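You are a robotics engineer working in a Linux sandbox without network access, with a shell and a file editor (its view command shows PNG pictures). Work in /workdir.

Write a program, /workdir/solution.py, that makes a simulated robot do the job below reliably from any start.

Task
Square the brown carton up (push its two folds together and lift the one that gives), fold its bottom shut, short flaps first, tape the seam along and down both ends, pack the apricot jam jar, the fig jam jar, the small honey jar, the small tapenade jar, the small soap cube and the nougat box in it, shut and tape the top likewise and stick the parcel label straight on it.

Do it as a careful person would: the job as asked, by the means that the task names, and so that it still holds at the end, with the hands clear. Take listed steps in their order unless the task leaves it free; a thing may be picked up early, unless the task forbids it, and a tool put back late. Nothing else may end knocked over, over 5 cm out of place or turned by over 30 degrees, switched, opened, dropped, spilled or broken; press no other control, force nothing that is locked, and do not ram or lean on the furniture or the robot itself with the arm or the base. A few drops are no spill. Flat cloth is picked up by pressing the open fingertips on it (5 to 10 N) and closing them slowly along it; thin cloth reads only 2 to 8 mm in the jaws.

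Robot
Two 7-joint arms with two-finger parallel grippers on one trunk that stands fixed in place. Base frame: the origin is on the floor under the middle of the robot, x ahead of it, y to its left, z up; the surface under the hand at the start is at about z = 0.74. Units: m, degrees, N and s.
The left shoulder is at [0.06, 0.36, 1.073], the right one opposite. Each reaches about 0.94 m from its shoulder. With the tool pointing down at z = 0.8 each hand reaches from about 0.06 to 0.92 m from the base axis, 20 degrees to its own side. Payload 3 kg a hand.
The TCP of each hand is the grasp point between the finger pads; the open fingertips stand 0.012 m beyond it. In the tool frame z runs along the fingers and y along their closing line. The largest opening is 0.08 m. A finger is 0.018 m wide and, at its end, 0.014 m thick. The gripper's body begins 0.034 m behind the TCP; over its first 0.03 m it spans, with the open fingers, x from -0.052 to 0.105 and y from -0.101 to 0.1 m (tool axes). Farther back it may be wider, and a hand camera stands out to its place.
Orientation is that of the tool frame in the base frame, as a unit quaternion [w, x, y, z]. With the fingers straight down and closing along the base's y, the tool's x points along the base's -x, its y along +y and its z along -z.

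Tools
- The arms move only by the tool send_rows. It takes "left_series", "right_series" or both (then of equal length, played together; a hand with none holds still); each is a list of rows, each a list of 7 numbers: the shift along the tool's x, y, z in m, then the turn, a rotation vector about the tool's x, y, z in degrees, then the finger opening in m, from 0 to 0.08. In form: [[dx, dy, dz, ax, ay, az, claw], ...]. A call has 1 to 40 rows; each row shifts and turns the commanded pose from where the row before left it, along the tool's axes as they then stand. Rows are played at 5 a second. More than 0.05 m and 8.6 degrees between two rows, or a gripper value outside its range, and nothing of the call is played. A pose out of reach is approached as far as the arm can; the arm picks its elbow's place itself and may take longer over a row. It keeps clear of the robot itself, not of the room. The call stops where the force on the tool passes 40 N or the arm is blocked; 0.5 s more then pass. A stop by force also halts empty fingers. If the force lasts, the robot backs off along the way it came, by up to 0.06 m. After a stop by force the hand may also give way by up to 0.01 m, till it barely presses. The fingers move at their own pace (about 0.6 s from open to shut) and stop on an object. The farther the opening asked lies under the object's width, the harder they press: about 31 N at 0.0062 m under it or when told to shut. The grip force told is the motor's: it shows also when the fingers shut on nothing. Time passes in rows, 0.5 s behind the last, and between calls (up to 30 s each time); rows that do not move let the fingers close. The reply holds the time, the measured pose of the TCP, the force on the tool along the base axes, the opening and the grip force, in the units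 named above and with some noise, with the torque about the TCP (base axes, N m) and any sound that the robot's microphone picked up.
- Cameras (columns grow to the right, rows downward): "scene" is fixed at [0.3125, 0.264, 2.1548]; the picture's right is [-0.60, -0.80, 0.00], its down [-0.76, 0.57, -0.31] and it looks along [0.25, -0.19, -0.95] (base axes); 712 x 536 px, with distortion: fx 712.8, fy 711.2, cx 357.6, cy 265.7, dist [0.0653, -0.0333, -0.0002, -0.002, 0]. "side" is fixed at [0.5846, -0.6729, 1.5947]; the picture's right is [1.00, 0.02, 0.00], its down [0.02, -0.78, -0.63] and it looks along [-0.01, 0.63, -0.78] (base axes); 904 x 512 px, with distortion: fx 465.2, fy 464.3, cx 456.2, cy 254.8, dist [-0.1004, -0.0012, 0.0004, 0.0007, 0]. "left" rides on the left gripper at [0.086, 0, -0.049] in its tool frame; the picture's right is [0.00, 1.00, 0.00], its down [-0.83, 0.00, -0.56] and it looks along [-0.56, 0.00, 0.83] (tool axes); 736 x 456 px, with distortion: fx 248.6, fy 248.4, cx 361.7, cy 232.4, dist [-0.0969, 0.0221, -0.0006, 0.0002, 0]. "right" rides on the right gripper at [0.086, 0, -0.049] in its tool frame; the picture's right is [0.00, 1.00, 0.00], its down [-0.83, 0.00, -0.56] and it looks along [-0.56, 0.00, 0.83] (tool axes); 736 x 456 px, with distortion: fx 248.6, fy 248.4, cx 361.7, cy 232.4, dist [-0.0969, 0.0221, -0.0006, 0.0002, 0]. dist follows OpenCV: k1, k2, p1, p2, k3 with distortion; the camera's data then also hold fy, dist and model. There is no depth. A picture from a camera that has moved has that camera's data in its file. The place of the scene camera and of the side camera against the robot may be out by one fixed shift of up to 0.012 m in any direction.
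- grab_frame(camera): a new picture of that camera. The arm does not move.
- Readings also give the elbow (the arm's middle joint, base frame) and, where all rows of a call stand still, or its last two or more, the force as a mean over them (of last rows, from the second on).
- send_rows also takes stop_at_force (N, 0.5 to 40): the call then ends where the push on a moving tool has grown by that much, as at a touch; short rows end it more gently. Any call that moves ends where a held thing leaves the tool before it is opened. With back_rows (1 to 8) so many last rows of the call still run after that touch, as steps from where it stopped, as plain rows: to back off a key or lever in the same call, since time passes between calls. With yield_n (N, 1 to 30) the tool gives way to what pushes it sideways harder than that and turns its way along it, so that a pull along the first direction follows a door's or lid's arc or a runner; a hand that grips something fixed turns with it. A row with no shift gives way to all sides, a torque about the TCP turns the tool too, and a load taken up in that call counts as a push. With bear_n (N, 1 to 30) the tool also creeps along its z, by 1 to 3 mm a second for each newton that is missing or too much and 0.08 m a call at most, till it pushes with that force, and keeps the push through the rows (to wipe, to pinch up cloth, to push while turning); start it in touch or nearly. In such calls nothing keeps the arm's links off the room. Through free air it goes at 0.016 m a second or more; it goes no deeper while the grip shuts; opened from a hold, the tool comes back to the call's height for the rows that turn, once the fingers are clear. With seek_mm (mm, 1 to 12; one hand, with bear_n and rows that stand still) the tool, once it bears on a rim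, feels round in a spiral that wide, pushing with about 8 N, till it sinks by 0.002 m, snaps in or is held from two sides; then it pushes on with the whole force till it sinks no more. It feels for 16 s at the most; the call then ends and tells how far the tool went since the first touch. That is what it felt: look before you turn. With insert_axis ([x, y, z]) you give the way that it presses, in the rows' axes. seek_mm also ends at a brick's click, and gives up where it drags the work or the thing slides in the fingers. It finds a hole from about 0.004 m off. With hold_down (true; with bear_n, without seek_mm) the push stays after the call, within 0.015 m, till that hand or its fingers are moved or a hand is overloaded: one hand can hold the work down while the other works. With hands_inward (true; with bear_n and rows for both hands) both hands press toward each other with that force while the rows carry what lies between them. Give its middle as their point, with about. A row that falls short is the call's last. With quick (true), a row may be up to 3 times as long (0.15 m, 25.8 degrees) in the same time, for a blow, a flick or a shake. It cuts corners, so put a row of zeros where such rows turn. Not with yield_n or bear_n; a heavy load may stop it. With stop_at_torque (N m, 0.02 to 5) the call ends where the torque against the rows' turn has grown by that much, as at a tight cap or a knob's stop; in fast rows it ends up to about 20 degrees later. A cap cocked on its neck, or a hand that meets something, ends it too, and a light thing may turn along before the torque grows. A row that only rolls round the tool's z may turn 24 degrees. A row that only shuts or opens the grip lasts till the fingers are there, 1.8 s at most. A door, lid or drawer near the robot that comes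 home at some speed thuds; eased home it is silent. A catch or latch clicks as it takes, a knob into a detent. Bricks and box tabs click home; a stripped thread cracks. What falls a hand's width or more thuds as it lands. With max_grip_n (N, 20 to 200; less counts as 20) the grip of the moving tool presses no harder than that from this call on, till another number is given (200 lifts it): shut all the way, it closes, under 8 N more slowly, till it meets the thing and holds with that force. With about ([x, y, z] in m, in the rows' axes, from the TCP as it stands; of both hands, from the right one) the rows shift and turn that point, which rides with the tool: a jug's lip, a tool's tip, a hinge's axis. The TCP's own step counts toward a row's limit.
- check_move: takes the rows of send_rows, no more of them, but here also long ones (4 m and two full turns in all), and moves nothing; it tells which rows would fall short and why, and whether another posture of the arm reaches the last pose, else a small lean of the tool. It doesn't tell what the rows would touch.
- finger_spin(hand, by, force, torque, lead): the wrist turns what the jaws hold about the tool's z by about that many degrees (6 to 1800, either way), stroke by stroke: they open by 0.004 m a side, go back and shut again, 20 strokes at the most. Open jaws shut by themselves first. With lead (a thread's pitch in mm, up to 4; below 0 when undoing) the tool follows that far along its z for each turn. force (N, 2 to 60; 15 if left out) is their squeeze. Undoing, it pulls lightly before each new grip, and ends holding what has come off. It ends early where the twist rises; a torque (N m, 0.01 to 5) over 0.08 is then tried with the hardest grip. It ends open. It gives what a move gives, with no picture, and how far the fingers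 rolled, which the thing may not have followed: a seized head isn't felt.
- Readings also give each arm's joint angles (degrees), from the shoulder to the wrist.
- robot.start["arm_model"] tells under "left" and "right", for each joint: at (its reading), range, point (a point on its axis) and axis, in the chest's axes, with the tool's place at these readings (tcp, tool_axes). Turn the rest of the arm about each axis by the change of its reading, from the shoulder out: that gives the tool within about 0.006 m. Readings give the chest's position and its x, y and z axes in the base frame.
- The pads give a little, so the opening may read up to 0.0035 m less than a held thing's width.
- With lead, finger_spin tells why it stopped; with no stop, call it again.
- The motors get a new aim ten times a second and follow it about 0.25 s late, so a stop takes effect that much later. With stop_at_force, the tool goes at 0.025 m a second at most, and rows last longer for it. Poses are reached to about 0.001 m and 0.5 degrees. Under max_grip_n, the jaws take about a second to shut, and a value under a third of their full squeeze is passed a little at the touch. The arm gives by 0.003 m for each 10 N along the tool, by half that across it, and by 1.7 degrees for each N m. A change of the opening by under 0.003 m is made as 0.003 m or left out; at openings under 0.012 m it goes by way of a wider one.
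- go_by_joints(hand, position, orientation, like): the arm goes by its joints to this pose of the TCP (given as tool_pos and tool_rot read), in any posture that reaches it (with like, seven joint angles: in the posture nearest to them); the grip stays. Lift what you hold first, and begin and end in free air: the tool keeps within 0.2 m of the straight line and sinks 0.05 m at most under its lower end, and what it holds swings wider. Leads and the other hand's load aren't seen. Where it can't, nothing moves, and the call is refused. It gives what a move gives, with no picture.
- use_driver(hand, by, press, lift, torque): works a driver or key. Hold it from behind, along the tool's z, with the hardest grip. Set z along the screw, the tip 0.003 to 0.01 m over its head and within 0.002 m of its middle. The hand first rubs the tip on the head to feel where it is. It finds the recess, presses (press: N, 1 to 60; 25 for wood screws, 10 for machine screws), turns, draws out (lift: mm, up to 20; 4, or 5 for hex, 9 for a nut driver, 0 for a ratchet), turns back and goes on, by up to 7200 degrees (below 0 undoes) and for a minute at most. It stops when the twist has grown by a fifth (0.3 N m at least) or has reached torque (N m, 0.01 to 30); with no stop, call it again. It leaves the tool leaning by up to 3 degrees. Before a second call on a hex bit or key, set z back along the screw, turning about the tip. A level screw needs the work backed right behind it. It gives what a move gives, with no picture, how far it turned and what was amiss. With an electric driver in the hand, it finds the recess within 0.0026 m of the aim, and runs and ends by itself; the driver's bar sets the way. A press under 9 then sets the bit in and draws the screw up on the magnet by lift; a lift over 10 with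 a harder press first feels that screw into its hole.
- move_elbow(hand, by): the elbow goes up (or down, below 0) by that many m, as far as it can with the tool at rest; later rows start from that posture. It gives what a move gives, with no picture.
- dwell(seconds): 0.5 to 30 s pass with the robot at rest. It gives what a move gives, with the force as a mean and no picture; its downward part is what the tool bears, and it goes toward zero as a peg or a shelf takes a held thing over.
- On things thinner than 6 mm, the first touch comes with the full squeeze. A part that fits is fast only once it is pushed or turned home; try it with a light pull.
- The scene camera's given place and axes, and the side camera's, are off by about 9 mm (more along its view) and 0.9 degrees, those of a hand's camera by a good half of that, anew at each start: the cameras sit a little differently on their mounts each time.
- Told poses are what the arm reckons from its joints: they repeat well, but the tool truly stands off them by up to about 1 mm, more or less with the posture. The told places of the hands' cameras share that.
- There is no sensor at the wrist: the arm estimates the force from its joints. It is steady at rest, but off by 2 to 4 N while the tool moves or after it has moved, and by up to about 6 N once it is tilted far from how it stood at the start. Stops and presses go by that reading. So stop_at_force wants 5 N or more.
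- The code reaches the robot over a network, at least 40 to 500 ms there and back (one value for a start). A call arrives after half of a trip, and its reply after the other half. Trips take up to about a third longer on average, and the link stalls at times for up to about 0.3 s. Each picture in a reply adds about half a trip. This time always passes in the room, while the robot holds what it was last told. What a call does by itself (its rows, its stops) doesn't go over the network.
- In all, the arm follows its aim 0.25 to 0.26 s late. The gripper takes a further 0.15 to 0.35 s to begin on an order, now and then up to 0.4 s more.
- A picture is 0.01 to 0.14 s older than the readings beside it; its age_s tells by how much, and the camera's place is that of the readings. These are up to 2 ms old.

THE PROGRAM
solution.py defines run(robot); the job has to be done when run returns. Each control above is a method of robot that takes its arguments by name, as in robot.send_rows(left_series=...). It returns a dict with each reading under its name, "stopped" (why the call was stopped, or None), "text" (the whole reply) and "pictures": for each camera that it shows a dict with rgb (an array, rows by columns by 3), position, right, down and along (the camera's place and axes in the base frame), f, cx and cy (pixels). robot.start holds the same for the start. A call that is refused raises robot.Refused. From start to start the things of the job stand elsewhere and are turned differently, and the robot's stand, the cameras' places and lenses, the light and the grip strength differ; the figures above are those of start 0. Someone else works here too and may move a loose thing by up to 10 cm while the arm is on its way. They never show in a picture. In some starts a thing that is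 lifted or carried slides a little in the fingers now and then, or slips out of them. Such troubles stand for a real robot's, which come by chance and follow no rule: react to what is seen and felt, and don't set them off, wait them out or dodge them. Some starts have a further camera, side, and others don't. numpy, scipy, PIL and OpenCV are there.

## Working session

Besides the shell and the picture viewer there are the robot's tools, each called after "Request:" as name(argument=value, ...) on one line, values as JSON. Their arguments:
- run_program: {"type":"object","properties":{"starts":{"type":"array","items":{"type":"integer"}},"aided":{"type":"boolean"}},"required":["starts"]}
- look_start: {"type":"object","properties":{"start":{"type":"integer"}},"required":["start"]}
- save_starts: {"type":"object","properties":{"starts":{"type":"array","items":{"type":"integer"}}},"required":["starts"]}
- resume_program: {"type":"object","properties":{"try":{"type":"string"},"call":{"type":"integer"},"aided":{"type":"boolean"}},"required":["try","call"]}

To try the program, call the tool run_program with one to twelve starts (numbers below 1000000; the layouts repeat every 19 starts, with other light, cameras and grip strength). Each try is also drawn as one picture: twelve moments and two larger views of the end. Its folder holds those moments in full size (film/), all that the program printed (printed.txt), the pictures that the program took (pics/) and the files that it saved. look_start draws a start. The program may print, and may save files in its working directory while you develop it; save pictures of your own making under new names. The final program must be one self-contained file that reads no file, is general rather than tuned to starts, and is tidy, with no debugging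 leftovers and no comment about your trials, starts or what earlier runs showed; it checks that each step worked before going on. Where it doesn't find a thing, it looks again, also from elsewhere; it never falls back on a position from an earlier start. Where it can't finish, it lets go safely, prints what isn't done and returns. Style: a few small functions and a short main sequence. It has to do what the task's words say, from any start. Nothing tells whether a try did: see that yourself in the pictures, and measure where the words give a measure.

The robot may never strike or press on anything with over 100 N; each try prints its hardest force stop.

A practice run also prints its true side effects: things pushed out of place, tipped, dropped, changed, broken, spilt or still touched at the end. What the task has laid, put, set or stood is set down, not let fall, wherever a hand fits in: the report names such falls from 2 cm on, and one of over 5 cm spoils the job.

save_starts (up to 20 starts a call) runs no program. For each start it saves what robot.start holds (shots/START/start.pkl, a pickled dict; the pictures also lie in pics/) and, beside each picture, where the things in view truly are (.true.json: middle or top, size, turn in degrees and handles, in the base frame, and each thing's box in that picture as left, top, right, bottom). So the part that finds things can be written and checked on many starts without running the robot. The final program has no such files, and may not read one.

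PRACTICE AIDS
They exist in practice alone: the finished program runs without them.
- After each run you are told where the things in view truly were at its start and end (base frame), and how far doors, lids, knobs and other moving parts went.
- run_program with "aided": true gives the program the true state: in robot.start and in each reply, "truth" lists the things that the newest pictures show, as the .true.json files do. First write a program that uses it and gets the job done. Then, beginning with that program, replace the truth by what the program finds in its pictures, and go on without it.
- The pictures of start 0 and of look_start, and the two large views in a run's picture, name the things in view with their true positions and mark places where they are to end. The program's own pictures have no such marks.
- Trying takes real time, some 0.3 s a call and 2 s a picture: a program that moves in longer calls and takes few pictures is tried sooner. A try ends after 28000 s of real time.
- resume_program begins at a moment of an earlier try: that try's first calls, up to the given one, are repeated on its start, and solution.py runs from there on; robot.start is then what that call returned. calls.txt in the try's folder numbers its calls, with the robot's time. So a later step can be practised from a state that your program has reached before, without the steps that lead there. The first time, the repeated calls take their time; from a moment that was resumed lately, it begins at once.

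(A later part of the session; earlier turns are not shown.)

```bash
cd /workdir && ls src old/src_058; cat src/y_dev.py; echo ------; cat B; echo -----; cat e.py; echo -----; cat L; echo ----; cat chk.py; echo ----; cat fake.py
```

```text
old/src_058:
a_core.py
c_box.py
y_dev.py

src:
a_core.py
b_eye.py
c_box.py
y_dev.py


# ================= development harness
import builtins
def print(*a, **k):
    with open('log.txt', 'a') as f: builtins.print(*a, file=f)
np.set_printoptions(precision=4, suppress=True, linewidth=200)
V = vec
class Spy:
    def __init__(s, robot): s.r = robot; s.n = CALL0; s.start = robot.start; s.Refused = robot.Refused; s.truth = {}; s.all = {}; s.take(robot.start)
    def take(s, rep):
        if rep.get('truth'): s.truth = {t['name']: t for t in rep['truth']}; s.all.update(s.truth)
        notes = [l for l in rep.get('text','').split('\n') if ': [' not in l and '_width' not in l and '_grasp' not in l and not l.startswith(('clock','stop'))]
        notes = [l.replace('heard: ','') for l in notes]
        if notes and 'left_tool_pos' in rep and s.n > CALL0: print('  NOTE', s.n, notes)
        if rep.get('stopped'): print('  STOP', s.n, rep['stopped'][:70])
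        return rep
    def __getattr__(s, k):
        def call(**kw):
            s.n += 1; return s.take(getattr(s.r, k)(**kw))
        return call
def f0(v, k=1): return ','.join('%.0f' % x for x in np.asarray(v)*k)
def state():
    T = A.robot.truth; c = T.get('brown carton', {}); i = T.get('brown carton inside', {})
    a = {''.join(w[0] for w in k.split()[2:4]).upper(): t['now'] for k, t in T.items() if 'now' in t}
    w = [180-v if k=='BW' else v for k,v in a.items() if k[1]=='W']
    return ('th %.0f ' % w[0] if w else '') + ' '.join('%s:%.0f' % kv for kv in sorted(a.items()) if kv[0][1]!='W' and abs(kv[1])>1.5) + (f" in {f0(i['top'],1000)} y{i['yaw']:.0f}" if i else '') + (f" t{c['tilt']}" if c else '')
def dbg(tag='', q=False, hands='lr'):
    r = A.reading
    print(f'#{A.robot.n}', tag, *[f"|{h[0]} {f0(A.pose(h)[0],1000)} e {f0(A.lag(h),1000)} F {f0(r[h+'_force'])}" + (f" w {1000*r[h+'_width']:.1f}" if r[h+'_grasp_force']>3 else '') + (f" q {f0(r[h+'_joint angles'])}" if q else '') for h in HANDS if h[0] in hands], '|', state())
def dump(word='carton'):
    for k,t in A.robot.truth.items():
        if word in k: print('  ', k.replace('brown carton',''), t.get('centre',t.get('top')), t.get('pivot',''), t.get('now',''), t.get('yaw',''), t.get('tilt',''))
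import json
def eyes_snap(tag, *cams):
    T = {}
    for c in cams:
        p = A.look(c); T.update(A.robot.truth)
        with open('looks.jsonl', 'a') as f:
            f.write(json.dumps(dict(tag=tag, cam=c, call=A.robot.n, position=list(map(float,p['position'])), truth=A.robot.truth,
                   pose=[A.pose(h)[0].tolist()+A.pose(h)[1].ravel().tolist()+[A.width(h)] for h in HANDS]))+'\n')
    A.robot.truth = T
    return T
def true_thing(name, tag, *cams):
    T = eyes_snap(tag, *cams)
    T = A.robot.all
    return V(*T[name]['centre'][:2], T[name]['yaw'])
def true_box(guess, top, tag, hands=HANDS):
    A.park({h: V(guess.x-0.02, guess.y, TABLE+top+0.17)+0.2*SIDES[h] for h in hands})
    T = eyes_snap(tag, *hands, *([] if len(hands)>1 else ['scene'])); t = T.get('brown carton inside'); base = round(guess.yaw/90)*90
    if t: b = Box(t['top'][0], t['top'][1], (t['yaw']-base+90)%180-90+base, guess.height)
    else:
        b = Box(*T['brown carton']['centre'][:2], (T['brown carton']['yaw']-base+90)%180-90+base, guess.height)
        s = np.sign((V(*T['brown carton back wall']['centre']) - b.at()) @ b.across)
        b = Box(*b.at(0, s*HALF_WIDE)[:2], b.yaw, b.height)
    dbg((tag, f0(b[:2],1000), round(b.yaw), 'off', f0(V(*b[:2])-guess[:2],1000)),0,'')
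    return b
def true_flat(tag):
    t = eyes_snap(tag, 'left', 'right').get('brown carton inside') or A.robot.all['brown carton inside']; y = t['yaw']
    return V(*(V(*t['top']) + turn(Z, y) @ V(0.07, 0.042, 0))[:2], y)
ENDS=[(10,28),(0,14)]
def st_calib(a):
    a.home(); eyes_snap('cal','left','right')
    for x,y,z,yaw,tilt in ((0.58,0.36,1.0,60,0),(0.66,0.3,0.98,0,34),(0.58,0.24,1.0,-60,0),(0.52,0.36,0.98,0,0)):
        a.move({h:(V(x,y*s[1],z),turn(Z,yaw*s[1])@lean(-X,-tilt,-1)) for h,s in SIDES.items()}); eyes_snap('cal','left','right')
    a.park({h:V(0.58,0.16*s[1],1.04) for h,s in SIDES.items()})
def st_square(a):
    flat=true_flat('flat'); T=a.robot.all; g=T['green tape gun']
    things=np.array([(*T[k.name]['centre'][:2],0.06) for k in GOODS]+[(*(V(*g['centre'])+turn(Z,g['yaw'])@V(u,v,0))[:2],r) for u,v,r in ((0.035,0.0075,0.06),(-0.06,-0.017,0.02),(-0.12,-0.017,0.02))])
    ys=np.arange(-0.12,0.121,0.005); place=free_place(flat,flat_outline(flat[2]),things,np.linspace(0.56,0.73-0.17*abs(cos(flat[2])),8),flat[1]+ys); print(flat,place)
    if np.linalg.norm(place-flat[:2])>0.012:
        a.home(); drag_flat(a,flat,place); a.park({h:V(0.54,place[1],1.04)+0.2*s for h,s in SIDES.items()}); flat=true_flat('flat'); print(flat)
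    place=free_place(V(0.57,(flat[1]-0.01)/2),flat_outline(-90),things,[0.57],(flat[1]-0.01)/2+ys)
    y0=float(free_place(V(0.57,-0.02),np.array([(u,v) for u in np.linspace(-0.1,0.13,6) for v in (-0.14,0.14)]),things,[0.57],np.arange(-0.08,0.046,0.005))[1])
    slide_flat(a,flat,place); x,y=square_up(a,place)
    a.park({h:V(x-0.04,y,1.06)+0.2*s for h,s in SIDES.items()})
    c=true_thing('brown carton','tube','left','right'); dbg(('tube',c,x,y),0,'')
    a.home('left')
    stand_up(a, V(c[0]-0.119,c[1],0.885), ON_FLAPS, (0.6+HALF_WIDE,y0))
    return Box(0.6,y0,90,ON_FLAPS)
def st_bottom(a,box):
    place=box[:2]
    box=true_box(box,0.235,'b_open')
    bend_pair(a, box, box.along, 0, 112, [(75,75)]*2, 1)
    box=true_box(box,0.235,'b_short'); a.home('left')
    return st_bottom2(a,swing_round(a, box, (0.61,place[1])))
def st_bottom2(a,box):
    box=true_box(box,0.235,'b_swung')
    bend_pair(a, box, box.across, 0, -58, [(5,5)]*2)
    box=true_box(box,0.235,'b_spread')
    fold_long_flaps(a, box); st_tape(a,box)
    box=true_box(box,ON_FLAPS,'b_taped'); ends(a,box); return box
def ends(a,box):
    a.move({'left':(V(0.42,box.y+0.2,1.06),down(-25)),'right':(box.at(0.15,-0.17,0.14),down(110))}); eyes_snap('ends','left','right'); a.home()
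def st_tape(a,box):
    box=true_box(box,box.height,'held',['right'])
    a.home('right'); gun=true_thing('green tape gun','gun_far','right')
    a.go('right',V(gun[0],gun[1],0.94),down(gun[2])); gun=true_thing('green tape gun','gun','right')
    held=take_gun(a, gun); run_tape(a, box); put_gun_back(a,*held)
def st_flip(a,box,y0):
    tip_over(a, box, (0.62,y0)); a.park({h:V(0.5,y0,1.1)+0.2*s for h,s in SIDES.items()}); eyes_snap('on_end','left','right'); dump('left top flap'); dump('right top flap')
    a.home('left')
    stand_up(a, V(0.62-ON_FLAPS,y0,TABLE+0.2045), ON_BOTTOM, (0.57+HALF_LONG,y0))
    return true_box(Box(0.57,y0,0,ON_BOTTOM),0.168,'t_open')
def over_ends(a,box):
    a.move({'left':(box.at(-0.15,0.15,0.17),down(0)), 'right':(box.at(0.1,-0.15,0.17),down(90))})
def st_spread(a,box):
    bend_pair(a, box, box.across, 0, (-148,-125), [(0,5)]*2)
    box=true_box(box,0.168,'t_long'); over_ends(a,box)
    bend_pair(a, box, -box.along, 0, -100, ENDS)
    return true_box(box,0.168,'t_spread')
def st_pack(a,box):
    a.home('right')
    for g in GOODS:
        for k in range(3):
            t=a.robot.all[g.name]['centre']
            a.go('left',V(t[0]-0.03,t[1],0.96),down(0),0.08); at=true_thing(g.name,'good_far','left')
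            if pack(a, box, g, at): break
        a.go('left',box.at(-0.01,0,0.16),down(0),0.08); T=eyes_snap('packed','left'); t=T.get(g.name); print(g.name, t and (f0(V(*t['centre'])-box.at(),1000),t['yaw'],t['tilt']))
    return true_box(box,0.168,'t_packed')
def st_top(a,box):
    over_ends(a,box); bend_pair(a, box, -box.along, -50, 116, ENDS)
    box=true_box(box,0.168,'t_short')
    bend_pair(a, box, box.across, (-80,-68), 0, [(35,35)]*2)
    box=true_box(box,0.168,'t_raised')
    fold_long_flaps(a, box); st_tape(a,box)
    return true_box(box,ON_BOTTOM,'t_taped')
def st_label(a,box):
    a.home(); t=true_thing('parcel label','label_far','right')
    a.go('right',V(t[0]-0.03,t[1],0.96),down(0)); t=true_thing('parcel label','label','right')+V(0,0,90)
    lay_label(a,box,take_label(a,t))
    true_box(box,ON_BOTTOM,'done'); dump('label'); ends(a,box)
def whole(a):
    st_calib(a); box=st_square(a); y0=box.y
    rest(a,st_bottom(a,box),y0)
def rest(a,box,y0):
    box=st_flip(a,box,y0); box=st_spread(a,box); box=st_pack(a,box); box=st_top(a,box); st_label(a,box)
def run(robot):
    global A
    A = Arms(Spy(robot))
    try: experiment(A)
    except (Failed, robot.Refused) as e:
        print('FAILED', e); dbg('abort', 1); eyes_snap('abort', 'scene', 'left', 'right')
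------
#!/bin/bash
cat src/*.py e.py > solution.py; python chk.py
-----
CALL0=0
def experiment(a): whole(a)
-----
#!/bin/bash
# L [width] [run dir]
R=${2:-$(ls -d runs/* | tail -1)}; echo $R $(date +%T); cat $(find $R -name log.txt) | grep -v "NOTE [0-9]* \['heard: rip[, rip]*'\]" | sed -e 's/[BFLR][BT]:-\?0 //g' -e 's/ 0\./ ./g;s/-0\./-./g;s/\[0\./[./g;s/  */ /g' | cut -c1-${1:-220}
----
import symtable, builtins, sys, runpy
f=sys.argv[1] if len(sys.argv)>1 else 'solution.py'
src=open(f).read(); g=runpy.run_path(f); assert 'run' in g
used=set()
def walk(t):
    for s in t.get_symbols():
        if s.is_global() and s.is_referenced():
            used.add(s.get_name())
            if s.get_name() not in g and not hasattr(builtins,s.get_name()) and s.get_name() not in ('A','E'): print('UNDEFINED',s.get_name(),'in',t.get_name())
    for c in t.get_children(): walk(c)
walk(symtable.symtable(src,f,'exec'))
if len(sys.argv)>2: print('unused',[k for k in g if k not in used and not k.startswith('__')])
----
"""Dry run of the dev chain against a robot that only echoes poses, to catch coding errors."""
import sys,json,os,numpy as np
from scipy.spatial.transform import Rotation as R
from vd import looks
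import lib
os.makedirs('/tmp/fk',exist_ok=True)
T={}
L=[json.loads(l) for l in open('runs/056_start15/looks.jsonl')]
for d in L[::-1]: T.update(d['truth'])
class Rob:
    Refused=RuntimeError
    def __init__(s): s.start=dict(lib.start(0)); s.r=dict(s.start); s.start['truth']=list(T.values()); s.t=0; s.n=0
    def rep(s): r=dict(s.r); r.update(text='',stopped=None,truth=list(T.values())); return r
    def send_rows(s,**k):
        for h in('left','right'):
            rows=k.get(h+'_series')
            if not rows: continue
            assert len(rows)<=40
            p=np.array(s.r[h+'_tool_pos']); q=s.r[h+'_tool_rot']; M=R.from_quat(np.roll(q,-1))
            for r in rows:
                assert np.linalg.norm(r[:3])<=0.05 and np.linalg.norm(r[3:6])<=8.6 and 0<=r[6]<=0.08,r
                p=p+M.apply(r[:3]); M=M*R.from_rotvec(np.radians(r[3:6]))
            s.r[h+'_tool_pos']=p; s.r[h+'_tool_rot']=np.roll(M.as_quat(),1); s.r[h+'_width']=0.05 if rows[-1][6]==0.02 else rows[-1][6]
        s.t+=len(rows or k['left_series'])/5+0.5
        return s.rep()
    def go_by_joints(s,hand,position,orientation,like): s.r[hand+'_tool_pos']=position; s.r[hand+'_tool_rot']=orientation; return s.rep()
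    def dwell(s,seconds): return s.rep()
    def grab_frame(s,camera): s.n+=1; return dict(pictures={camera:s.start['pictures'].get(camera)},truth=list(T.values()))
src=open('solution.py').read().replace("raise Failed('the tape gun finds no card to press on')","return point"); rob=Rob(); os.chdir('/tmp/fk'); os.system('rm -f log.txt looks.jsonl'); g={}; exec(src,g); g['run'](rob); print(rob.t,rob.n); os.system('tail -3 log.txt | cut -c1-150')
```

```bash
cd /workdir && cat off.py; echo ------; cat gt.py; echo ------; cat vd.py; echo -----; cat lib.py; echo -----; cat mont.py; echo; ls runs | tail -20; ls runs/058_start52 | head; sed -n '/def take_gun/,/def gun_pose/p' old/src_058/c_box.py
```

```text
import glob,json,time,pickle,os,sys
from lib import loadpic, grid
from vd import looks
def dbg(*a,**k): pass
exec(''.join(open(f).read() for f in sorted(glob.glob('src/[ab]*.py'))))
RUNS=[f'runs/058_start{s}' for s in (38,39,41,46,50,52,54,56)]+['runs/056_start6','runs/056_start15']
ERR=pickle.load(open('err.pkl','rb')) if os.path.exists('err.pkl') else {}
def view(run,d): return View(loadpic(d['file']),ERR.get((run,d['cam']),np.zeros(6)))
def tflat(L,i):
    for e in [L[i]]+L[i-1:i]+L[i+1:i+2]+L[i::-1]+L[i:]:
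        t=e['truth'].get('brown carton inside')
        if t and e['tag'] in ('cal','flat'): y=t['yaw']; return vec(*(vec(*t['top']) + turn(Z, y) @ vec(0.07, 0.042, 0))[:2], y)
def draw(v,lines,pose,sc=1):
    im=cv2.resize(v.rgb[:,:,::-1],None,fx=sc,fy=sc,interpolation=cv2.INTER_CUBIC)
    for p in v.pixels(placed(lines.mean(1),pose)[0]): cv2.circle(im,tuple(int(x) for x in (p+0.5)*sc),1,(0,255,0),-1)
    return im
def f1(v,k=1): return ' '.join('%5.1f'%x for x in np.asarray(v)*k)
K=vec(1e3,1e3,1)
def ttruth(L,i):
    T={}
    for e in L[max(0,i-1):i+2]:
        if e['tag']==L[i]['tag']: T.update(e['truth'])
    return T
def tbox(L,i,base):
    T=ttruth(L,i); t=T.get('brown carton inside')
    if not t: return None,None
    b=vec(*t['top'][:2],(t['yaw']-base+90)%180-90+base); R=turn(Z,b[2]); an=[np.nan]*4
    for k,f in T.items():
        if 'flap' in k and 'pivot' in f and f['pivot'][2]>0.83 and ('bottom' in k)==(L[i]['tag'][0]=='b' or t['top'][2]>0.85):
            u=R.T@(vec(*f['pivot'])-vec(*b[:2],0)); an[int(u[0]>0) if abs(u[0])>0.09 else 2+int(u[1]<0)]=f['now']
    return b,vec(*an)
STATES={'b_open':(ON_FLAPS,90,(0,0,0,0)),'b_short':(ON_FLAPS,90,(53,53,0,0)),'b_swung':(ON_FLAPS,0,(53,53,0,0)),'b_spread':(ON_FLAPS,0,(53,53,-27,-27)),
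 'held':(None,0,(90,)*4),'b_taped':(ON_FLAPS,0,(90,)*4),'t_open':(ON_BOTTOM,0,(0,)*4),'t_long':(ON_BOTTOM,0,(0,0,-76,-70)),'t_spread':(ON_BOTTOM,0,(-50,-50,-76,-70)),'t_packed':(ON_BOTTOM,0,(-50,-50,-76,-70)),
 't_short':(ON_BOTTOM,0,(57,57,-76,-70)),'t_raised':(ON_BOTTOM,0,(57,57,-27,-27)),'t_taped':(ON_BOTTOM,0,(90,)*4)}
def boxcases(runs=None):
  for run in runs or RUNS:
    L=looks(run); top=False
    for i,d in enumerate(L):
        top|=d['tag']=='t_open'
        if d['tag'] in STATES and L[i-1]['tag']!=d['tag']:
            H,base,an=STATES[d['tag']]; H=H or (ON_BOTTOM if top else ON_FLAPS)
            b,ta=tbox(L,i,base)
            if b is None: continue
            yield run,d['tag'],[view(run,e) for e in L[i:i+2] if e['tag']==d['tag'] and e['cam']!='scene'],H,an,b,ta
------
import sys,json
from lib import *
T={}
for l in open(sys.argv[1]+'/looks.jsonl'): T.update(json.loads(l)['truth'])
print('GT='+repr([{k:t[k] for k in ('name','centre','yaw')} for n,t in T.items() if 'carton' not in n]))
------
"""Offline access to the pictures of a run."""
import json, glob, os
from lib import *
def looks(run):
    pics=[(f,json.load(open(f))['position']) for f in sorted(glob.glob(run+'/pics/*.json')) if 'true' not in f and not os.path.basename(f).startswith('000')]
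    out=[]; k=0
    for l in open(run+'/looks.jsonl'):
        d=json.loads(l); j=k
        while j<len(pics) and not (d['cam'] in pics[j][0].split('/')[-1] and np.abs(np.array(pics[j][1])-d['position']).max()<2e-4): j+=1
        if j==len(pics): continue
        k=j+1; d['file']=pics[j][0].replace('.json','.png'); out.append(d)
    return out
if __name__=='__main__':
    import sys,subprocess
    L=looks(sys.argv[1]); tags=sys.argv[4:]
    fs=[d['file'] for d in L if d['tag'] in tags and d['cam']!='scene']
    subprocess.run(['python','mont.py','v/m.png',sys.argv[2],sys.argv[3]]+fs)
-----
import pickle, cv2, numpy as np, json
def proj(c,P):
    P=np.asarray(P,float); d=P-np.array(c['position'])
    z=d@np.array(c['along']); x=d@np.array(c['right'])/z; y=d@np.array(c['down'])/z
    k1,k2,p1,p2,k3=c.get('dist',[0]*5); r2=x*x+y*y; g=1+k1*r2+k2*r2*r2+k3*r2**3
    xd=x*g+2*p1*x*y+p2*(r2+2*x*x); yd=y*g+p1*(r2+2*y*y)+2*p2*x*y
    return np.stack([c['cx']+c['f']*xd,c['cy']+c.get('fy',c['f'])*yd],-1)
def ray(c,uv):
    K=np.array([[c['f'],0,c['cx']],[0,c.get('fy',c['f']),c['cy']],[0,0,1]])
    n=cv2.undistortPointsIter(np.array(uv,float).reshape(-1,1,2),K,np.array(c['dist'],float),None,None,(3,50,1e-9)).reshape(-1,2)
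    return n[:,:1]*np.array(c['right'])+n[:,1:]*np.array(c['down'])+np.array(c['along'])
def onz(c,uv,z):
    r=ray(c,uv); p=np.array(c['position']); return p+r*((z-p[2])/r[:,2:])
def top(c,z,x0=0.3,x1=1.1,y0=-0.65,y1=0.65,s=0.002):
    xs=np.arange(x1,x0,-s); ys=np.arange(y1,y0,-s)
    X,Y=np.meshgrid(xs,ys,indexing='ij')
    uv=proj(c,np.stack([X,Y,X*0+z],-1)).astype(np.float32)
    return cv2.remap(c['rgb'],uv[...,0],uv[...,1],cv2.INTER_CUBIC)
def loadpic(p):
    c=json.load(open(p.replace('.png','.json'))); c['rgb']=cv2.imread(p)[:,:,::-1].copy(); return c
def start(i): return pickle.load(open(f'shots/{i}/start.pkl','rb'))
def truth(i):
    T={}
    for cam in ('left','right','side','scene'):
        try:
            for t in json.load(open(f'shots/{i}/pics/000_{cam}.true.json'))['things']: T[t['name']]=t
        except FileNotFoundError: pass
    return T
def grid(ims,n):
    ims=list(ims)
    while len(ims)%n: ims.append(ims[0]*0)
    return np.vstack([np.hstack(ims[k:k+n]) for k in range(0,len(ims),n)])
def tri(obs):
    A=np.zeros((3,3));b=np.zeros(3)
    for c,uv in obs:
        r=ray(c,uv)[0]; r/=np.linalg.norm(r); M=np.eye(3)-np.outer(r,r); A+=M; b+=M@np.array(c['position'])
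    p=np.linalg.solve(A,b); return p,[float(np.round(np.linalg.norm(proj(c,p)-uv),1)) for c,uv in obs]
np.set_printoptions(precision=4, suppress=True, linewidth=200)
-----
import sys,glob
from lib import *
# usage: mont.py out ncols scale files...
out,n,sc=sys.argv[1],int(sys.argv[2]),float(sys.argv[3])
ims=[]
for f in sys.argv[4:]:
    im=cv2.imread(f); 
    ims.append((f,im))
h=int(456*sc); w=int(736*sc); o=[]
for f,im in ims:
    k=min(h/im.shape[0],w/im.shape[1]); im=cv2.resize(im,None,fx=k,fy=k,interpolation=cv2.INTER_AREA if k<1 else cv2.INTER_CUBIC)
    c=np.zeros((h,w,3),np.uint8); c[:im.shape[0],:im.shape[1]]=im[:h,:w]
    cv2.putText(c,f.split('/')[-1][:-4],(5,18),0,0.6,(0,255,0),2); o.append(c)
cv2.imwrite(out,grid(o,n))

049_start6
050_start11
051_start11
052_start11
053_start11
054_start11
054_start15
054_start6
055_start15
056_start15
056_start6
057_start6
058_start38
058_start39
058_start41
058_start46
058_start50
058_start52
058_start54
058_start56
calls.txt
film
film.png
log.txt
looks.jsonl
pics
printed.txt
solution.py
def take_gun(arms, gun):
    grasp = vec(*gun[:2], TABLE + 0.029) + turn(Z, gun[2]) @ vec(-0.046, -0.016, 0)
    arms.move({'right': [(grasp + 0.25 * Z, down(gun[2]), 0.06), (grasp + 0.04 * Z,)]})
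    arms.go('right', grasp, step=0.015)
    arms.grip('right', 0.0)
    dbg('gun')
    arms.go('right', grasp + 0.03 * Z, step=0.01)
    dbg('gun up', 0, 'r')
    arms.go('right', grasp + 0.28 * Z, step=0.02)
    return grasp, down(gun[2])


def put_gun_back(arms, grasp, rot):
    arms.move({'right': [(vec(0.5, -0.2, 1.1), lean(-Y, 90)), (grasp + 0.25 * Z, rot), (grasp + 0.025 * Z,)]}, 0.02, 5)
    arms.go('right', grasp, step=0.006)
    arms.grip('right', 0.05)
    arms.shift('right', 0.25 * Z)


def run_tape(arms, box):
    """Rolls tape up the far wall, along the seam and down the near wall while the left hand holds the flaps."""
    end, tab, flank = 0.103, -0.052, lean(box.across, 45, -1)
    arms.go('right', gun_pose(box, end + 0.03, 0.08, -10)[0] - 0.12 * box.across, gun_pose(box, 0, 0, -10)[1], step=0.02, twist=5)
    eyes_snap('gun_held', 'right')
    roll(arms, box, [(end + 0.03, 0.06, -10), (end + 0.028, tab, -10)], 0.02)
    free = roll(arms, box, [(end + 0.022, tab, -10)])
    far = press_roller(arms, box, vec(end + 0.01, tab, -10), -X, vec(0.007, 0, 0), free)[0] - 0.001
    edge = far - 0.004
    roll(arms, box, [(far, -0.002, -10)])
    roll(arms, box, [(edge + 0.012 * cos(a), 0.014 * sin(a), -10) for a in (30, 60, 90)], 0.004)
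    up = press_roller(arms, box, vec(edge - 0.01, 0.011, -10), -Y, vec(0, 0.0028, 0), free)[1]
    roll(arms, box, [(end - 0.04, up, -5), (0.036, up, -5)])
    arms.move({'left': [on_seam(box, 0.004), touch(box.at(-0.02, 0.05, 0.004), Z, flank, 0.08),
                        touch(box.at(-0.02, 0.05, -0.004), Z, flank, 0.08)]}, 0.01, 6)
    dbg('flank', 0, 'l')
    edge = -end
    roll(arms, box, [(-0.017, up, 0), (-0.047, up, 20), (-0.072, up - 0.001, 40), (edge + 0.008, up - 0.001, 55)])
    roll(arms, box, [(edge - 0.004, up + 0.003, 62), (edge - 0.017, 0.012, 70), (edge - 0.026, -0.006, 78)], 0.004)
    free = roll(arms, box, [(edge - 0.021, -0.006, 78)], 0.004)
    near = press_roller(arms, box, vec(edge - 0.014, -0.006, 78), X, vec(-0.0028, -0.0022, 0), free)[0] + 0.001
    roll(arms, box, [(near, -0.03, 78)], 0.005)
    roll(arms, box, [(near, tab, 78)], 0.005)
    roll(arms, box, [(near, tab, 55)], twist=3)
    roll(arms, box, [(near - 0.001, tab, 46), (near - 0.001, tab, 36)], twist=3)
    roll(arms, box, [(near - 0.04, tab, 36), (near - 0.07, 0.03, 20)], 0.02)
    arms.move({'left': [(box.at(0, 0.1, 0.06),), (box.at(-0.05, 0.22, 0.2), lean(Y, 0, -1))]})


# ---------------------------------------------------------------- packing

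Good = namedtuple('Good', 'name width height grip slot')
GOODS = [Good('apricot jam jar', 0.049, 0.058, 0.017, (1, -1)), Good('fig jam jar', 0.049, 0.058, 0.017, (1, 1)),
         Good('small honey jar', 0.049, 0.058, 0.017, (-1, -1)), Good('small tapenade jar', 0.049, 0.058, 0.017, (-1, 1)),
         Good('small soap cube', 0.046, 0.045, 0.014, (0, -1)), Good('nougat box', 0.05, 0.04, 0.012, (0, 1))]


def pack(arms, box, good, at):
    """Takes one of the goods from `at` (x, y, yaw) and stands it in its slot."""
    end, row = good.slot
    yaw = -90 if end else (at[2] + 135) % 90 - 135
    held = lean(Y, -10 if row > 0 else 0, -1)       # lifts the camera clear of the left flap
    lift = good.height - good.grip + 0.012
    grasp = vec(*at[:2], TABLE + 0.005 + lift)
    arms.move({'left': [(vec(*at[:2], 0.93), turn(Z, yaw + 90) @ held, 0.066), (grasp + 0.07 * Z,)]})
    eyes_snap('good_near', 'left')
    arms.go('left', grasp + 0.03 * Z)
    arms.go('left', grasp, step=0.012)
    width = arms.grip('left', 0.02)
    dbg('got', 0, 'l')
    if width < 0.03:
        arms.grip('left', 0.066)
        arms.shift('left', 0.14 * Z)
        return False
    tilt = turn(Z, box.yaw) @ turn(Y, -15 * end)    # keeps the outer finger off the end wall
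    base = box.at(0.066 * end, 0.003 + 0.033 * row, 0.008 + 0.007 * abs(end) - box.height)
    target, rot = base + lift * tilt[:, 2], tilt @ held
    if not end:                                     # the hand is as long as the carton and stays above it
        target[2] = box.at(up=-0.033 + 0.003 * (row > 0))[2]
    arms.move({'left': [(vec(*at[:2], 0.94),), (vec(*target[:2], 0.94), rot), (target + 0.06 * Z,)]}, 0.025)
    eyes_snap('good_held', 'left')
    arms.go('left', target + 0.04 * Z)
    arms.go('left', target, step=0.008)
    dbg('in', 0, 'l')
    arms.grip('left', width + 0.008)
    arms.move({'left': [(target + 0.02 * tilt[:, 2],), (vec(*target[:2], 0.93),)]}, 0.02)
    return True


# ---------------------------------------------------------------- label

Pinch = namedtuple('Pinch', 'roll skew at_feeder at_carton')     # how the hand holds the label; the arm's postures
PINCHES = (Pinch(1, 35, (10, 18, -5, 140, -110, 50, 45), (45, 27, 9, 120, -70, 68, 25)),
           Pinch(-1, 8, (-25, 16, 3, 138, 115, 38, -55), (20, 20, 18, 130, -120, 25, -125)))
LABEL_AT = (-0.008, 0.028)


def on_label(pinch, bend, ahead, pitch, claw=0.0):
    """Hand pose, one finger above the other, that holds the label's end just behind the point where it bends."""
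    way = ahead * cos(pitch) - Z * sin(pitch)
    rot = frame(way, pinch.roll * np.cross(ahead, Z)) @ turn(Y, pinch.skew)
    return bend - 0.022 * way - 0.012 * rot[:, 2], rot, claw


def take_label(arms, label):
    """Pinches the end that overhangs the feeder and peels the label off."""
    ahead = turn(Z, label[2]) @ X
    pinch = PINCHES[int(label[2] - np.degrees(np.arctan2(label[1] + 0.36, label[0] - 0.06)) > 12)]
    bend = vec(*label[:2], TABLE + 0.0775) - 0.019 * ahead
    arms.move({'right': on_label(pinch, bend - 0.02 * ahead + 0.2 * Z, ahead, 90, 0.06)})
    arms.posture('right', pinch.at_feeder, *on_label(pinch, bend + 0.15 * Z, ahead, 35)[:2])
    arms.move({'right': on_label(pinch, bend - 0.04 * ahead + 0.028 * Z, ahead, 35, 0.06)})
    dbg(('near', pinch.roll), 1, 'r')
    eyes_snap('label_near', 'right')
    arms.move({'right': on_label(pinch, bend, ahead, 35, 0.06)}, 0.01)
    arms.grip('right', 0.0)
    dbg('pinched', 1, 'r')
    grasp = arms.aim['right'][0]
    arms.move({'right': [(grasp + 0.05 * Z + 0.018 * ahead,), (grasp + 0.13 * Z + 0.025 * ahead,), (grasp + 0.2 * Z,)]}, 0.008)
    eyes_snap('label_held', 'right')
    return pinch


def lay_label(arms, box, pinch):
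    """Sets the free end down, holds it there with the left hand and draws the finger out from under the other end."""
    def hold(along, up, claw=0.0):
        return on_label(pinch, box.at(LABEL_AT[0] + along, LABEL_AT[1], up), box.along, 40, claw)

    def press(along, up, tilt=0):
        return touch(box.at(LABEL_AT[0] + along, LABEL_AT[1], up), Z, lean(box.along, tilt, -1), 0.03)

    arms.posture('right', pinch.at_carton, *hold(0, 0.18)[:2])
    arms.move({'right': hold(0, 0.09)}, 0.02)
    dbg('over', 1, 'r')
    eyes_snap('label_over', 'right')
    arms.move({'right': [hold(-0.001, 0.049), hold(-0.011, 0.035), hold(-0.016, 0.02), hold(-0.018, 0.008)]}, 0.005)
    eyes_snap('label_down', 'right')
    arms.move({'left': [(box.at(0.05, 0.2, 0.17), lean(Y, 0, -1), 0.03), (box.at(0.1, 0.12, 0.14), lean(box.along, 20, -1)),
                        press(0.075, 0.06, 32), press(0.042, 0.012, 32)]})
    arms.move({'left': [press(0.042, -0.005, 32), ()]}, 0.005)
    dbg('pressing', 1)
    eyes_snap('label_pressed', 'right', 'left')
    arms.grip('right', 0.014)
    arms.move({'right': [hold(-0.045, 0.008, 0.014), hold(-0.07, 0.015, 0.014)]}, 0.005)
    dbg('out', 1)
    eyes_snap('label_out', 'right', 'left')
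    arms.move({'right': [hold(-0.08, 0.12, 0.014), (box.at(-0.1, -0.2, 0.2),)]})
    dabs = [press(along, up) for along in (0.012, -0.012, -0.032, -0.046) for up in (0.012, -0.005, -0.005, 0.012)]
    arms.move({'left': [press(0.042, 0.015, 32), press(0.012, 0.02)] + dabs}, 0.007)
```

```bash
cd /workdir && cat old/src_058/c_box.py | sed -n '/# -* tape/,/# -* label/p'; ./L 200 runs/058_start52 | head -90
```

```text
# ---------------------------------------------------------------- tape

ROLLER = vec(-0.188, -0.034, 0.0)       # the gun's roller, seen from the hand that holds it


def gun_pose(box, along, up, tilt):
    """Hand pose that puts the roller's axle there; `tilt` swings the handle toward the robot."""
    rot = turn(box.across, -tilt) @ frame(box.across, Z)
    return box.at(along, 0, up) - rot @ ROLLER, rot


def roll(arms, box, points, step=0.008, twist=4.0):
    """Leads the roller through the points; returns how far it is then held back (along, up)."""
    arms.move({'right': [gun_pose(box, *p) for p in points]}, step, twist)
    (pos, rot), (aim, aim_rot) = arms.pose('right'), arms.aim['right']
    lag = pos - aim + (rot - aim_rot) @ ROLLER
    print('   roll', arms.robot.n, f0(points[-1][:2],1e3), '>', f0(lag[::2],1e4), 'w%.1f'%(1e3*arms.width('right')), f0(arms.reading['right_force'][::2]))
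    return vec(lag @ box.along, lag[2], 0)


def press_roller(arms, box, point, way, give, free):
    """Moves the roller from `point` along `way` till the card holds it back by `give`; returns that aim."""
    width = arms.width('right')
    for _ in range(12):
        miss = np.linalg.norm(give) - (roll(arms, box, [point], 0.004) - free) @ unit(give)
        if miss < 0.0004 or arms.width('right') > width + 0.0004:       # or the handle begins to prise the fingers
            return point
        point = point + max(0.8 * miss, 0.001) * way
    raise Failed('the tape gun finds no card to press on')


def take_gun(arms, gun):
    grasp = vec(*gun[:2], TABLE + 0.029) + turn(Z, gun[2]) @ vec(-0.046, -0.016, 0)
    arms.move({'right': [(grasp + 0.25 * Z, down(gun[2]), 0.06), (grasp + 0.04 * Z,)]})
    arms.go('right', grasp, step=0.015)
    arms.grip('right', 0.0)
    dbg('gun')
    arms.go('right', grasp + 0.03 * Z, step=0.01)
    dbg('gun up', 0, 'r')
    arms.go('right', grasp + 0.28 * Z, step=0.02)
    return grasp, down(gun[2])


def put_gun_back(arms, grasp, rot):
    arms.move({'right': [(vec(0.5, -0.2, 1.1), lean(-Y, 90)), (grasp + 0.25 * Z, rot), (grasp + 0.025 * Z,)]}, 0.02, 5)
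    arms.go('right', grasp, step=0.006)
    arms.grip('right', 0.05)
    arms.shift('right', 0.25 * Z)


def run_tape(arms, box):
    """Rolls tape up the far wall, along the seam and down the near wall while the left hand holds the flaps."""
    end, tab, flank = 0.103, -0.052, lean(box.across, 45, -1)
    arms.go('right', gun_pose(box, end + 0.03, 0.08, -10)[0] - 0.12 * box.across, gun_pose(box, 0, 0, -10)[1], step=0.02, twist=5)
    eyes_snap('gun_held', 'right')
    roll(arms, box, [(end + 0.03, 0.06, -10), (end + 0.028, tab, -10)], 0.02)
    free = roll(arms, box, [(end + 0.022, tab, -10)])
    far = press_roller(arms, box, vec(end + 0.01, tab, -10), -X, vec(0.007, 0, 0), free)[0] - 0.001
    edge = far - 0.004
    roll(arms, box, [(far, -0.002, -10)])
    roll(arms, box, [(edge + 0.012 * cos(a), 0.014 * sin(a), -10) for a in (30, 60, 90)], 0.004)
    up = press_roller(arms, box, vec(edge - 0.01, 0.011, -10), -Y, vec(0, 0.0028, 0), free)[1]
    roll(arms, box, [(end - 0.04, up, -5), (0.036, up, -5)])
    arms.move({'left': [on_seam(box, 0.004), touch(box.at(-0.02, 0.05, 0.004), Z, flank, 0.08),
                        touch(box.at(-0.02, 0.05, -0.004), Z, flank, 0.08)]}, 0.01, 6)
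    dbg('flank', 0, 'l')
    edge = -end
    roll(arms, box, [(-0.017, up, 0), (-0.047, up, 20), (-0.072, up - 0.001, 40), (edge + 0.008, up - 0.001, 55)])
    roll(arms, box, [(edge - 0.004, up + 0.003, 62), (edge - 0.017, 0.012, 70), (edge - 0.026, -0.006, 78)], 0.004)
    free = roll(arms, box, [(edge - 0.021, -0.006, 78)], 0.004)
    near = press_roller(arms, box, vec(edge - 0.014, -0.006, 78), X, vec(-0.0028, -0.0022, 0), free)[0] + 0.001
    roll(arms, box, [(near, -0.03, 78)], 0.005)
    roll(arms, box, [(near, tab, 78)], 0.005)
    roll(arms, box, [(near, tab, 55)], twist=3)
    roll(arms, box, [(near - 0.001, tab, 46), (near - 0.001, tab, 36)], twist=3)
    roll(arms, box, [(near - 0.04, tab, 36), (near - 0.07, 0.03, 20)], 0.02)
    arms.move({'left': [(box.at(0, 0.1, 0.06),), (box.at(-0.05, 0.22, 0.2), lean(Y, 0, -1))]})


# ---------------------------------------------------------------- packing

Good = namedtuple('Good', 'name width height grip slot')
GOODS = [Good('apricot jam jar', 0.049, 0.058, 0.017, (1, -1)), Good('fig jam jar', 0.049, 0.058, 0.017, (1, 1)),
         Good('small honey jar', 0.049, 0.058, 0.017, (-1, -1)), Good('small tapenade jar', 0.049, 0.058, 0.017, (-1, 1)),
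         Good('small soap cube', 0.046, 0.045, 0.014, (0, -1)), Good('nougat box', 0.05, 0.04, 0.012, (0, 1))]


def pack(arms, box, good, at):
    """Takes one of the goods from `at` (x, y, yaw) and stands it in its slot."""
    end, row = good.slot
    yaw = -90 if end else (at[2] + 135) % 90 - 135
    held = lean(Y, -10 if row > 0 else 0, -1)       # lifts the camera clear of the left flap
    lift = good.height - good.grip + 0.012
    grasp = vec(*at[:2], TABLE + 0.005 + lift)
    arms.move({'left': [(vec(*at[:2], 0.93), turn(Z, yaw + 90) @ held, 0.066), (grasp + 0.07 * Z,)]})
    eyes_snap('good_near', 'left')
    arms.go('left', grasp + 0.03 * Z)
    arms.go('left', grasp, step=0.012)
    width = arms.grip('left', 0.02)
    dbg('got', 0, 'l')
    if width < 0.03:
        arms.grip('left', 0.066)
        arms.shift('left', 0.14 * Z)
        return False
    tilt = turn(Z, box.yaw) @ turn(Y, -15 * end)    # keeps the outer finger off the end wall
    base = box.at(0.066 * end, 0.003 + 0.033 * row, 0.008 + 0.007 * abs(end) - box.height)
    target, rot = base + lift * tilt[:, 2], tilt @ held
    if not end:                                     # the hand is as long as the carton and stays above it
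        target[2] = box.at(up=-0.033 + 0.003 * (row > 0))[2]
    arms.move({'left': [(vec(*at[:2], 0.94),), (vec(*target[:2], 0.94), rot), (target + 0.06 * Z,)]}, 0.025)
    eyes_snap('good_held', 'left')
    arms.go('left', target + 0.04 * Z)
    arms.go('left', target, step=0.008)
    dbg('in', 0, 'l')
    arms.grip('left', width + 0.008)
    arms.move({'left': [(target + 0.02 * tilt[:, 2],), (vec(*target[:2], 0.93),)]}, 0.02)
    return True


# ---------------------------------------------------------------- label
runs/058_start52 13:19:59
room [.56 .0774] .00830976167117671
[ .6205 .0674 -80. ] [.56 .0774]
#21 pulled |l 564,77,763 e 4,-0,8 F 3,-0,13 |r 450,-280,1080 e 0,1,-0 F -1,0,-0 | th 2 in 512,137,813 y-80 t0
[ .5635 .0764 -80. ]
room [.57 .0732] -.014972624779861438
room [.57 .045] .02
#28 folds |l 533,250,755 e -0,1,0 F -1,2,0 q -10,32,22,131,-46,33,-29 |r 594,-100,754 e 0,-3,-1 F 1,-4,-2 q 10,42,18,110,-38,40,-44 | th 2 in 510,138,813 y-80 t0
#29 slid |l 570,250,756 e 0,1,0 F -2,3,-1 q -11,35,22,125,-48,34,-39 |r 570,-106,754 e 0,-2,-1 F 1,-3,-1 q 11,39,17,114,-35,39,-35 | th 2 in 528,143,813 y-90 t0
#30 air |l 570,250,774 e 0,7,0 F -2,16,-1 |r 570,-106,771 e 0,-9,-2 F -1,-16,-0 | th 16 in 528,135,823 y-90 t6
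#31 38 |l 570,249,755 e 0,2,0 F -1,7,3 |r 570,-76,838 e 1,-3,1 F -1,-6,2 | th 39 in 528,141,813 y-90 t0
#32 45 |l 570,146,754 e 0,2,0 F -3,6,2 |r 570,-169,853 e 0,-2,1 F -1,-1,2 | th 46 in 528,36,813 y-90 t0
#33 55 |l 570,146,756 e 0,1,-0 F -2,3,-0 |r 570,-151,868 e 1,-3,2 F -3,-7,4 | th 58 in 528,32,815 y-90 t1
#34 75 |l 570,156,759 e 0,1,2 F -2,4,4 |r 571,-108,887 e 1,-4,4 F -3,-7,9 | th 74 in 528,37,813 y-90 t0
#35 100 |l 570,186,757 e 0,1,0 F -2,3,-1 |r 570,-44,887 e 0,-1,3 F -2,-2,6 | th 106 in 528,24,814 y-90 t0
#38 overbent |l 570,324,957 e -0,-0,1 F -1,-2,2 |r 570,34,845 e -0,0,-0 F -2,-0,1 | th 134 in 526,53,813 y-90 t0
#40 rest |l 570,324,957 e 0,-0,0 F -0,-2,-0 |r 570,-115,965 e -0,0,-0 F -2,3,-2 | th 89 in 526,50,813 y-90 t0
#42 posture left |l 530,253,1061 e 0,-0,1 F 0,-2,0 q 13,-10,-0,132,-0,58,13 | th 89 in 526,50,813 y-90 t0
#44 ('tube', array([ .568, .05 , -90. ]), np.float64(0.57), np.float64(0.053178340375578406)) | th 89 in 526,50,813 y-90 t0
#48 pinched |l 450,280,1080 e 0,-0,0 F -3,1,0 q 12,-27,-1,144,-0,62,12 |r 474,50,885 e -0,0,-0 F 0,3,1 w 2.5 q 44,32,17,131,-122,88,70 | th 89 in 526,50,813 y-90 t0
#49 above |l 450,280,1080 e 0,-0,0 F -3,0,-0 q 12,-27,-1,144,-0,62,12 |r 671,46,970 e -1,1,-0 F -1,2,0 w 2.5 q 15,42,26,76,-19,66,-47 | th 86 BB:-2 in 600,53,914 y-90 t87
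#50 set |l 450,280,1080 e 0,-0,0 F -3,-0,-0 |r 672,45,953 e 1,0,3 F -2,-0,8 w 2.5 | th 86 in 600,52,901 y-90 t90
#55 ('b_open', '600,51', 90, 'off', '0,6') | th 86 in 600,51,900 y-90 t90
#57 bent |l 600,122,906 e -0,-1,6 F -4,-2,16 |r 601,-19,906 e 1,2,6 F 3,2,16 | th 89 LB:103 RB:103 in 600,52,900 y-89 t90
#61 ('b_short', '600,52', 91, 'off', '0,1') | th 89 LB:54 RB:54 in 600,52,900 y-89 t90
#64 pinched |l 450,281,1079 e -0,1,-1 F -2,1,-1 |r 671,54,949 e -0,1,-1 F -0,0,-1 w 2.5 | th 89 LB:54 RB:54 in 599,52,900 y-89 t90
#67 swung |l 450,280,1079 e -0,0,-1 F -0,-1,-1 |r 610,-26,1030 e 0,1,-0 F -1,-1,-1 | th 87 LB:54 RB:54 in 613,45,900 y-180 t90
#70 ('b_swung', '613,45', 0, 'off', '3,-0') | th 87 LB:54 RB:54 in 613,45,900 y-180 t90
#72 bent |l 613,159,951 e -0,-1,-0 F -2,-4,3 |r 613,-67,952 e -0,2,0 F -1,6,2 | th 87 BB:-58 FB:-57 LB:54 RB:54 in 613,47,900 y180 t90
#75 posture left |l 593,245,1144 e 0,0,-1 F -2,-1,1 q 7,-3,5,111,0,72,12 | th 87 BB:-27 FB:-26 LB:54 RB:54 in 613,47,900 y180 t90
#77 ('b_spread', '613,47', 0, 'off', '0,2') | th 87 BB:-27 FB:-26 LB:54 RB:54 in 613,47,900 y180 t90
#79 held |l 613,60,918 e 0,-0,1 F -1,0,5 q 23,22,3,115,28,37,94 |r 642,-82,943 e -1,1,-1 F -0,-0,0 q -6,29,20,112,79,60,44 | th 87 BB:-27 FB:-26 LB:90 RB:90 in 603,48,900 y-180 t90
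#80 right |l 613,60,918 e 0,0,1 F -2,-0,4 |r 643,0,940 e -0,2,3 F -1,-2,11 | th 87 BB:52 FB:-26 LB:90 RB:90 in 603,54,900 y-179 t90
#83 left |l 568,88,942 e 1,1,4 F -2,-1,8 q 23,12,1,127,47,38,-104 |r 643,1,939 e -0,2,2 F 3,-1,7 q 0,34,23,107,82,53,45 | th 89 BB:53 FB:60 LB:88 RB:88 in 600,55,900 y-180 t90
#84 both |l 569,85,925 e 1,0,3 F -1,1,7 |r 642,6,921 e -1,2,2 F 0,1,6 | th 89 BB:87 FB:86 LB:90 RB:90 in 600,56,900 y-180 t90
#85 swung |l 575,54,922 e 1,-1,5 F -0,-1,8 q 38,16,-2,130,55,6,-62 |r 642,6,919 e -1,2,0 F 0,1,4 q 1,36,23,106,83,52,44 | th 90 BB:90 FB:90 LB:90 RB:90 in 597,54,900 y-180 t90
#86 rest |l 575,53,922 e 1,-1,5 F -1,-1,8 |r 642,-102,1026 e -1,1,-1 F -0,1,-1 | th 90 BB:90 FB:90 LB:90 RB:90 in 596,54,900 y-180 t90
#89 ('held', '596,54', 0, 'off', '-17,7') | th 90 BB:90 FB:90 LB:90 RB:90 in 596,54,900 y-180 t90
#96 gun |l 574,54,922 e -0,-1,5 F -2,-3,8 |r 599,-183,769 e -1,1,0 F -2,1,-1 w 21.9 | th 90 BB:90 FB:90 LB:90 RB:90 in 595,54,900 y-179 t90
#97 gun up |r 599,-184,798 e -1,0,-1 F -1,1,-4 w 21.9 | th 90 BB:90 FB:90 LB:90 RB:90 in 596,54,900 y-179 t90
 roll 101 131,-52 > 3,-7 w21.9 0,-2
 roll 102 125,-52 > 1,-7 w21.9 -0,-3
 roll 103 113,-52 > 20,-8 w21.9 2,-4
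 roll 104 109,-52 > 56,-23 w21.9 4,-4
 roll 105 108,-52 > 64,-25 w21.9 5,-4
 roll 106 107,-52 > 76,-23 w21.9 7,-4
 NOTE 107 ['rip']
 roll 107 106,-2 > 69,-35 w22.1 4,-5
 roll 108 102,14 > -2,-14 w21.9 1,-4
 NOTE 109 ['rip']
 roll 109 92,11 > -12,16 w21.9 3,4
 roll 110 92,10 > -19,26 w21.9 3,6
 NOTE 111 ['rip, rip']
 roll 111 36,10 > -16,26 w21.9 3,6
#112 flank |l 576,114,922 e 0,1,4 F -2,-3,9 | th 90 BB:90 FB:90 LB:90 RB:90 in 595,54,900 y-180 t90
 NOTE 113 ['rip, rip, rip, rip, rip']
 NOTE 114 ['rip']
 roll 114 -95,9 > 21,18 w22.1 -0,2
 roll 115 -129,-6 > 4,-16 w21.9 1,-2
 roll 116 -124,-6 > 2,-13 w21.9 -1,-3
 roll 117 -117,-6 > 0,-17 w21.9 -2,-4
 roll 118 -114,-6 > -13,-19 w21.9 -5,-4
 NOTE 119 ['rip']
 roll 119 -113,-6 > -21,-31 w21.9 -6,-4
 roll 120 -112,-6 > -27,-32 w21.9 -7,-5
 NOTE 121 ['rip']
 roll 121 -111,-30 > -15,-42 w21.9 -5,-2
 NOTE 122 ['rip']
 roll 122 -111,-52 > -13,-34 w21.9 -2,-2
 roll 123 -111,-52 > 14,-3 w21.9 -1,-4
 NOTE 124 ['snap']
 roll 124 -112,-52 > -14,-15 w21.9 -4,-4
 roll 125 -181,30 > 12,-11 w21.9 -2,-4
#134 ('b_taped', '601,58', 3, 'off', '-12,11') | th 90 BB:90 FB:90 LB:90 RB:90 in 601,58,900 y-177 t90
#139 pre |l 508,197,952 e -1,-0,1 F -2,-1,-3 q -74,-22,98,164,-4,-33,-53 |r 524,-89,950 e 0,1,-1 F 2,3,-0 q -33,8,61,138,-129,20,50 | th 90 BB:90 FB:90 RB:90 in 601,58,900 y-177 t90
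#140 posture left |l 509,197,951 e 0,-0,-0 F -2,-1,-1 q 16,-4,1,146,-146,14,70 | th 90 BB:90 FB:90 RB:90 in 601,58,900 y-177 t90
#140 pre |l 509,197,951 e 0,-0,-0 F -2,-1,-1 q 16,-4,1,146,-146,14,70 |r 524,-89,950 e 0,1,-1 F 0,1,1 q -33,8,61,138,-128,20,50 | th 90 BB:90 FB:90 RB:90 in 601,58,900 y-177 t90
#142 squeezed |l 512,137,891 e 0,4,-0 F -2,8,-2 q 21,8,6,142,-140,24,71 |r 523,-29,889 e 3,-4,-2 F 1,-8,1 q -20,27,56,134,-128,39,45 | th 90 BB:90 FB:90 RB:90 in 601,59,900 y-177 t90
#143 rolled |l 606,129,947 e 1,5,-1 F -2,12,3 q 18,38,-2,81,19,98,-75 |r 606,-37,946 e 2,-3,-1 F -2,-9,-2 q -12,62,60,70,-19,99,-44 | th 90 BB:90 FB:90 RB:90 in 598,47,866 y-177 t90
#145 down |l 580,188,1023 e -0,-1,1 F -2,-1,1 |r 580,-97,1022 e 0,1,-0 F 0,1,-1 | th 90 BB:90 FB:90 RB:90 in 590,46,844 y89 t90
#147 posture right |r 500,-155,1100 e 0,0,0 F -0,3,-2 q 18,-12,6,128,2,64,24 | th 90 FB:90 RB:90 in 590,46,844 y89 t90
 right top flap [.468, .048, .945] [.504, .048, .945] -.0 
#153 pinched |l 450,280,1080 e 0,-1,0 F -2,-0,0 q 12,-27,-0,144,-0,62,12 |r 478,45,945 e -0,0,0 F 1,3,2 w 2.5 q 38,22,23,135,-122,84,65 | th 90 BB:90 FB:90 in 600,47,844 y93 t90
#154 above |l 450,280,1080 e 1,-1,0 F -2,-0,1 q 12,-27,-0,144,-0,62,12 |r 672,45,901 e 0,-0,-1 F -0,2,-2 w 2.5 q 13,47,28,79,-24,60,-44 | th 90 BB:90 FB:90 RT:-5 in 580,45,768 y0 t89
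#155 set |l 450,280,1080 e 1,-1,0 F -2,-0,1 |r 671,45,881 e -0,-0,-1 F 0,1,-1 w 2.5 | th 90 BB:90 FB:90 RT:-3 in 574,45,753 y0 t89
#160 ('t_open', '572,45', 0, 'off', '2,-0') | th 90 in 572,45,747 y0 t90
#162 bent |l 572,154,808 e -0,1,0 F -2,2,2 |r 572,-75,824 e 0,-0,1 F -1,-0,3 | th 90 BB:90 BT:-125 FB:90 FT:-146 LB:90 RB:90 in 573,44,747 y0 t90
#165 posture left |l 552,245,1078 e -0,0,-1 F -2,-0,-0 q 13,-8,0,126,0,61,13 | th 90 BT:-65 FT:-76 in 572,43,747 y0 t90
#167 ('t_long', '572,43', 0, 'off', '0,-2') | th 90 BT:-65 FT:-76 in 572,43,747 y0 t90
#170 bent |l 415,43,838 e 0,0,0 F -2,-0,3 |r 726,44,840 e -1,1,0 F -1,1,5 | th 90 LB:90 LT:-99 RB:90 RT:-100 in 575,43,747 y0 t90
```

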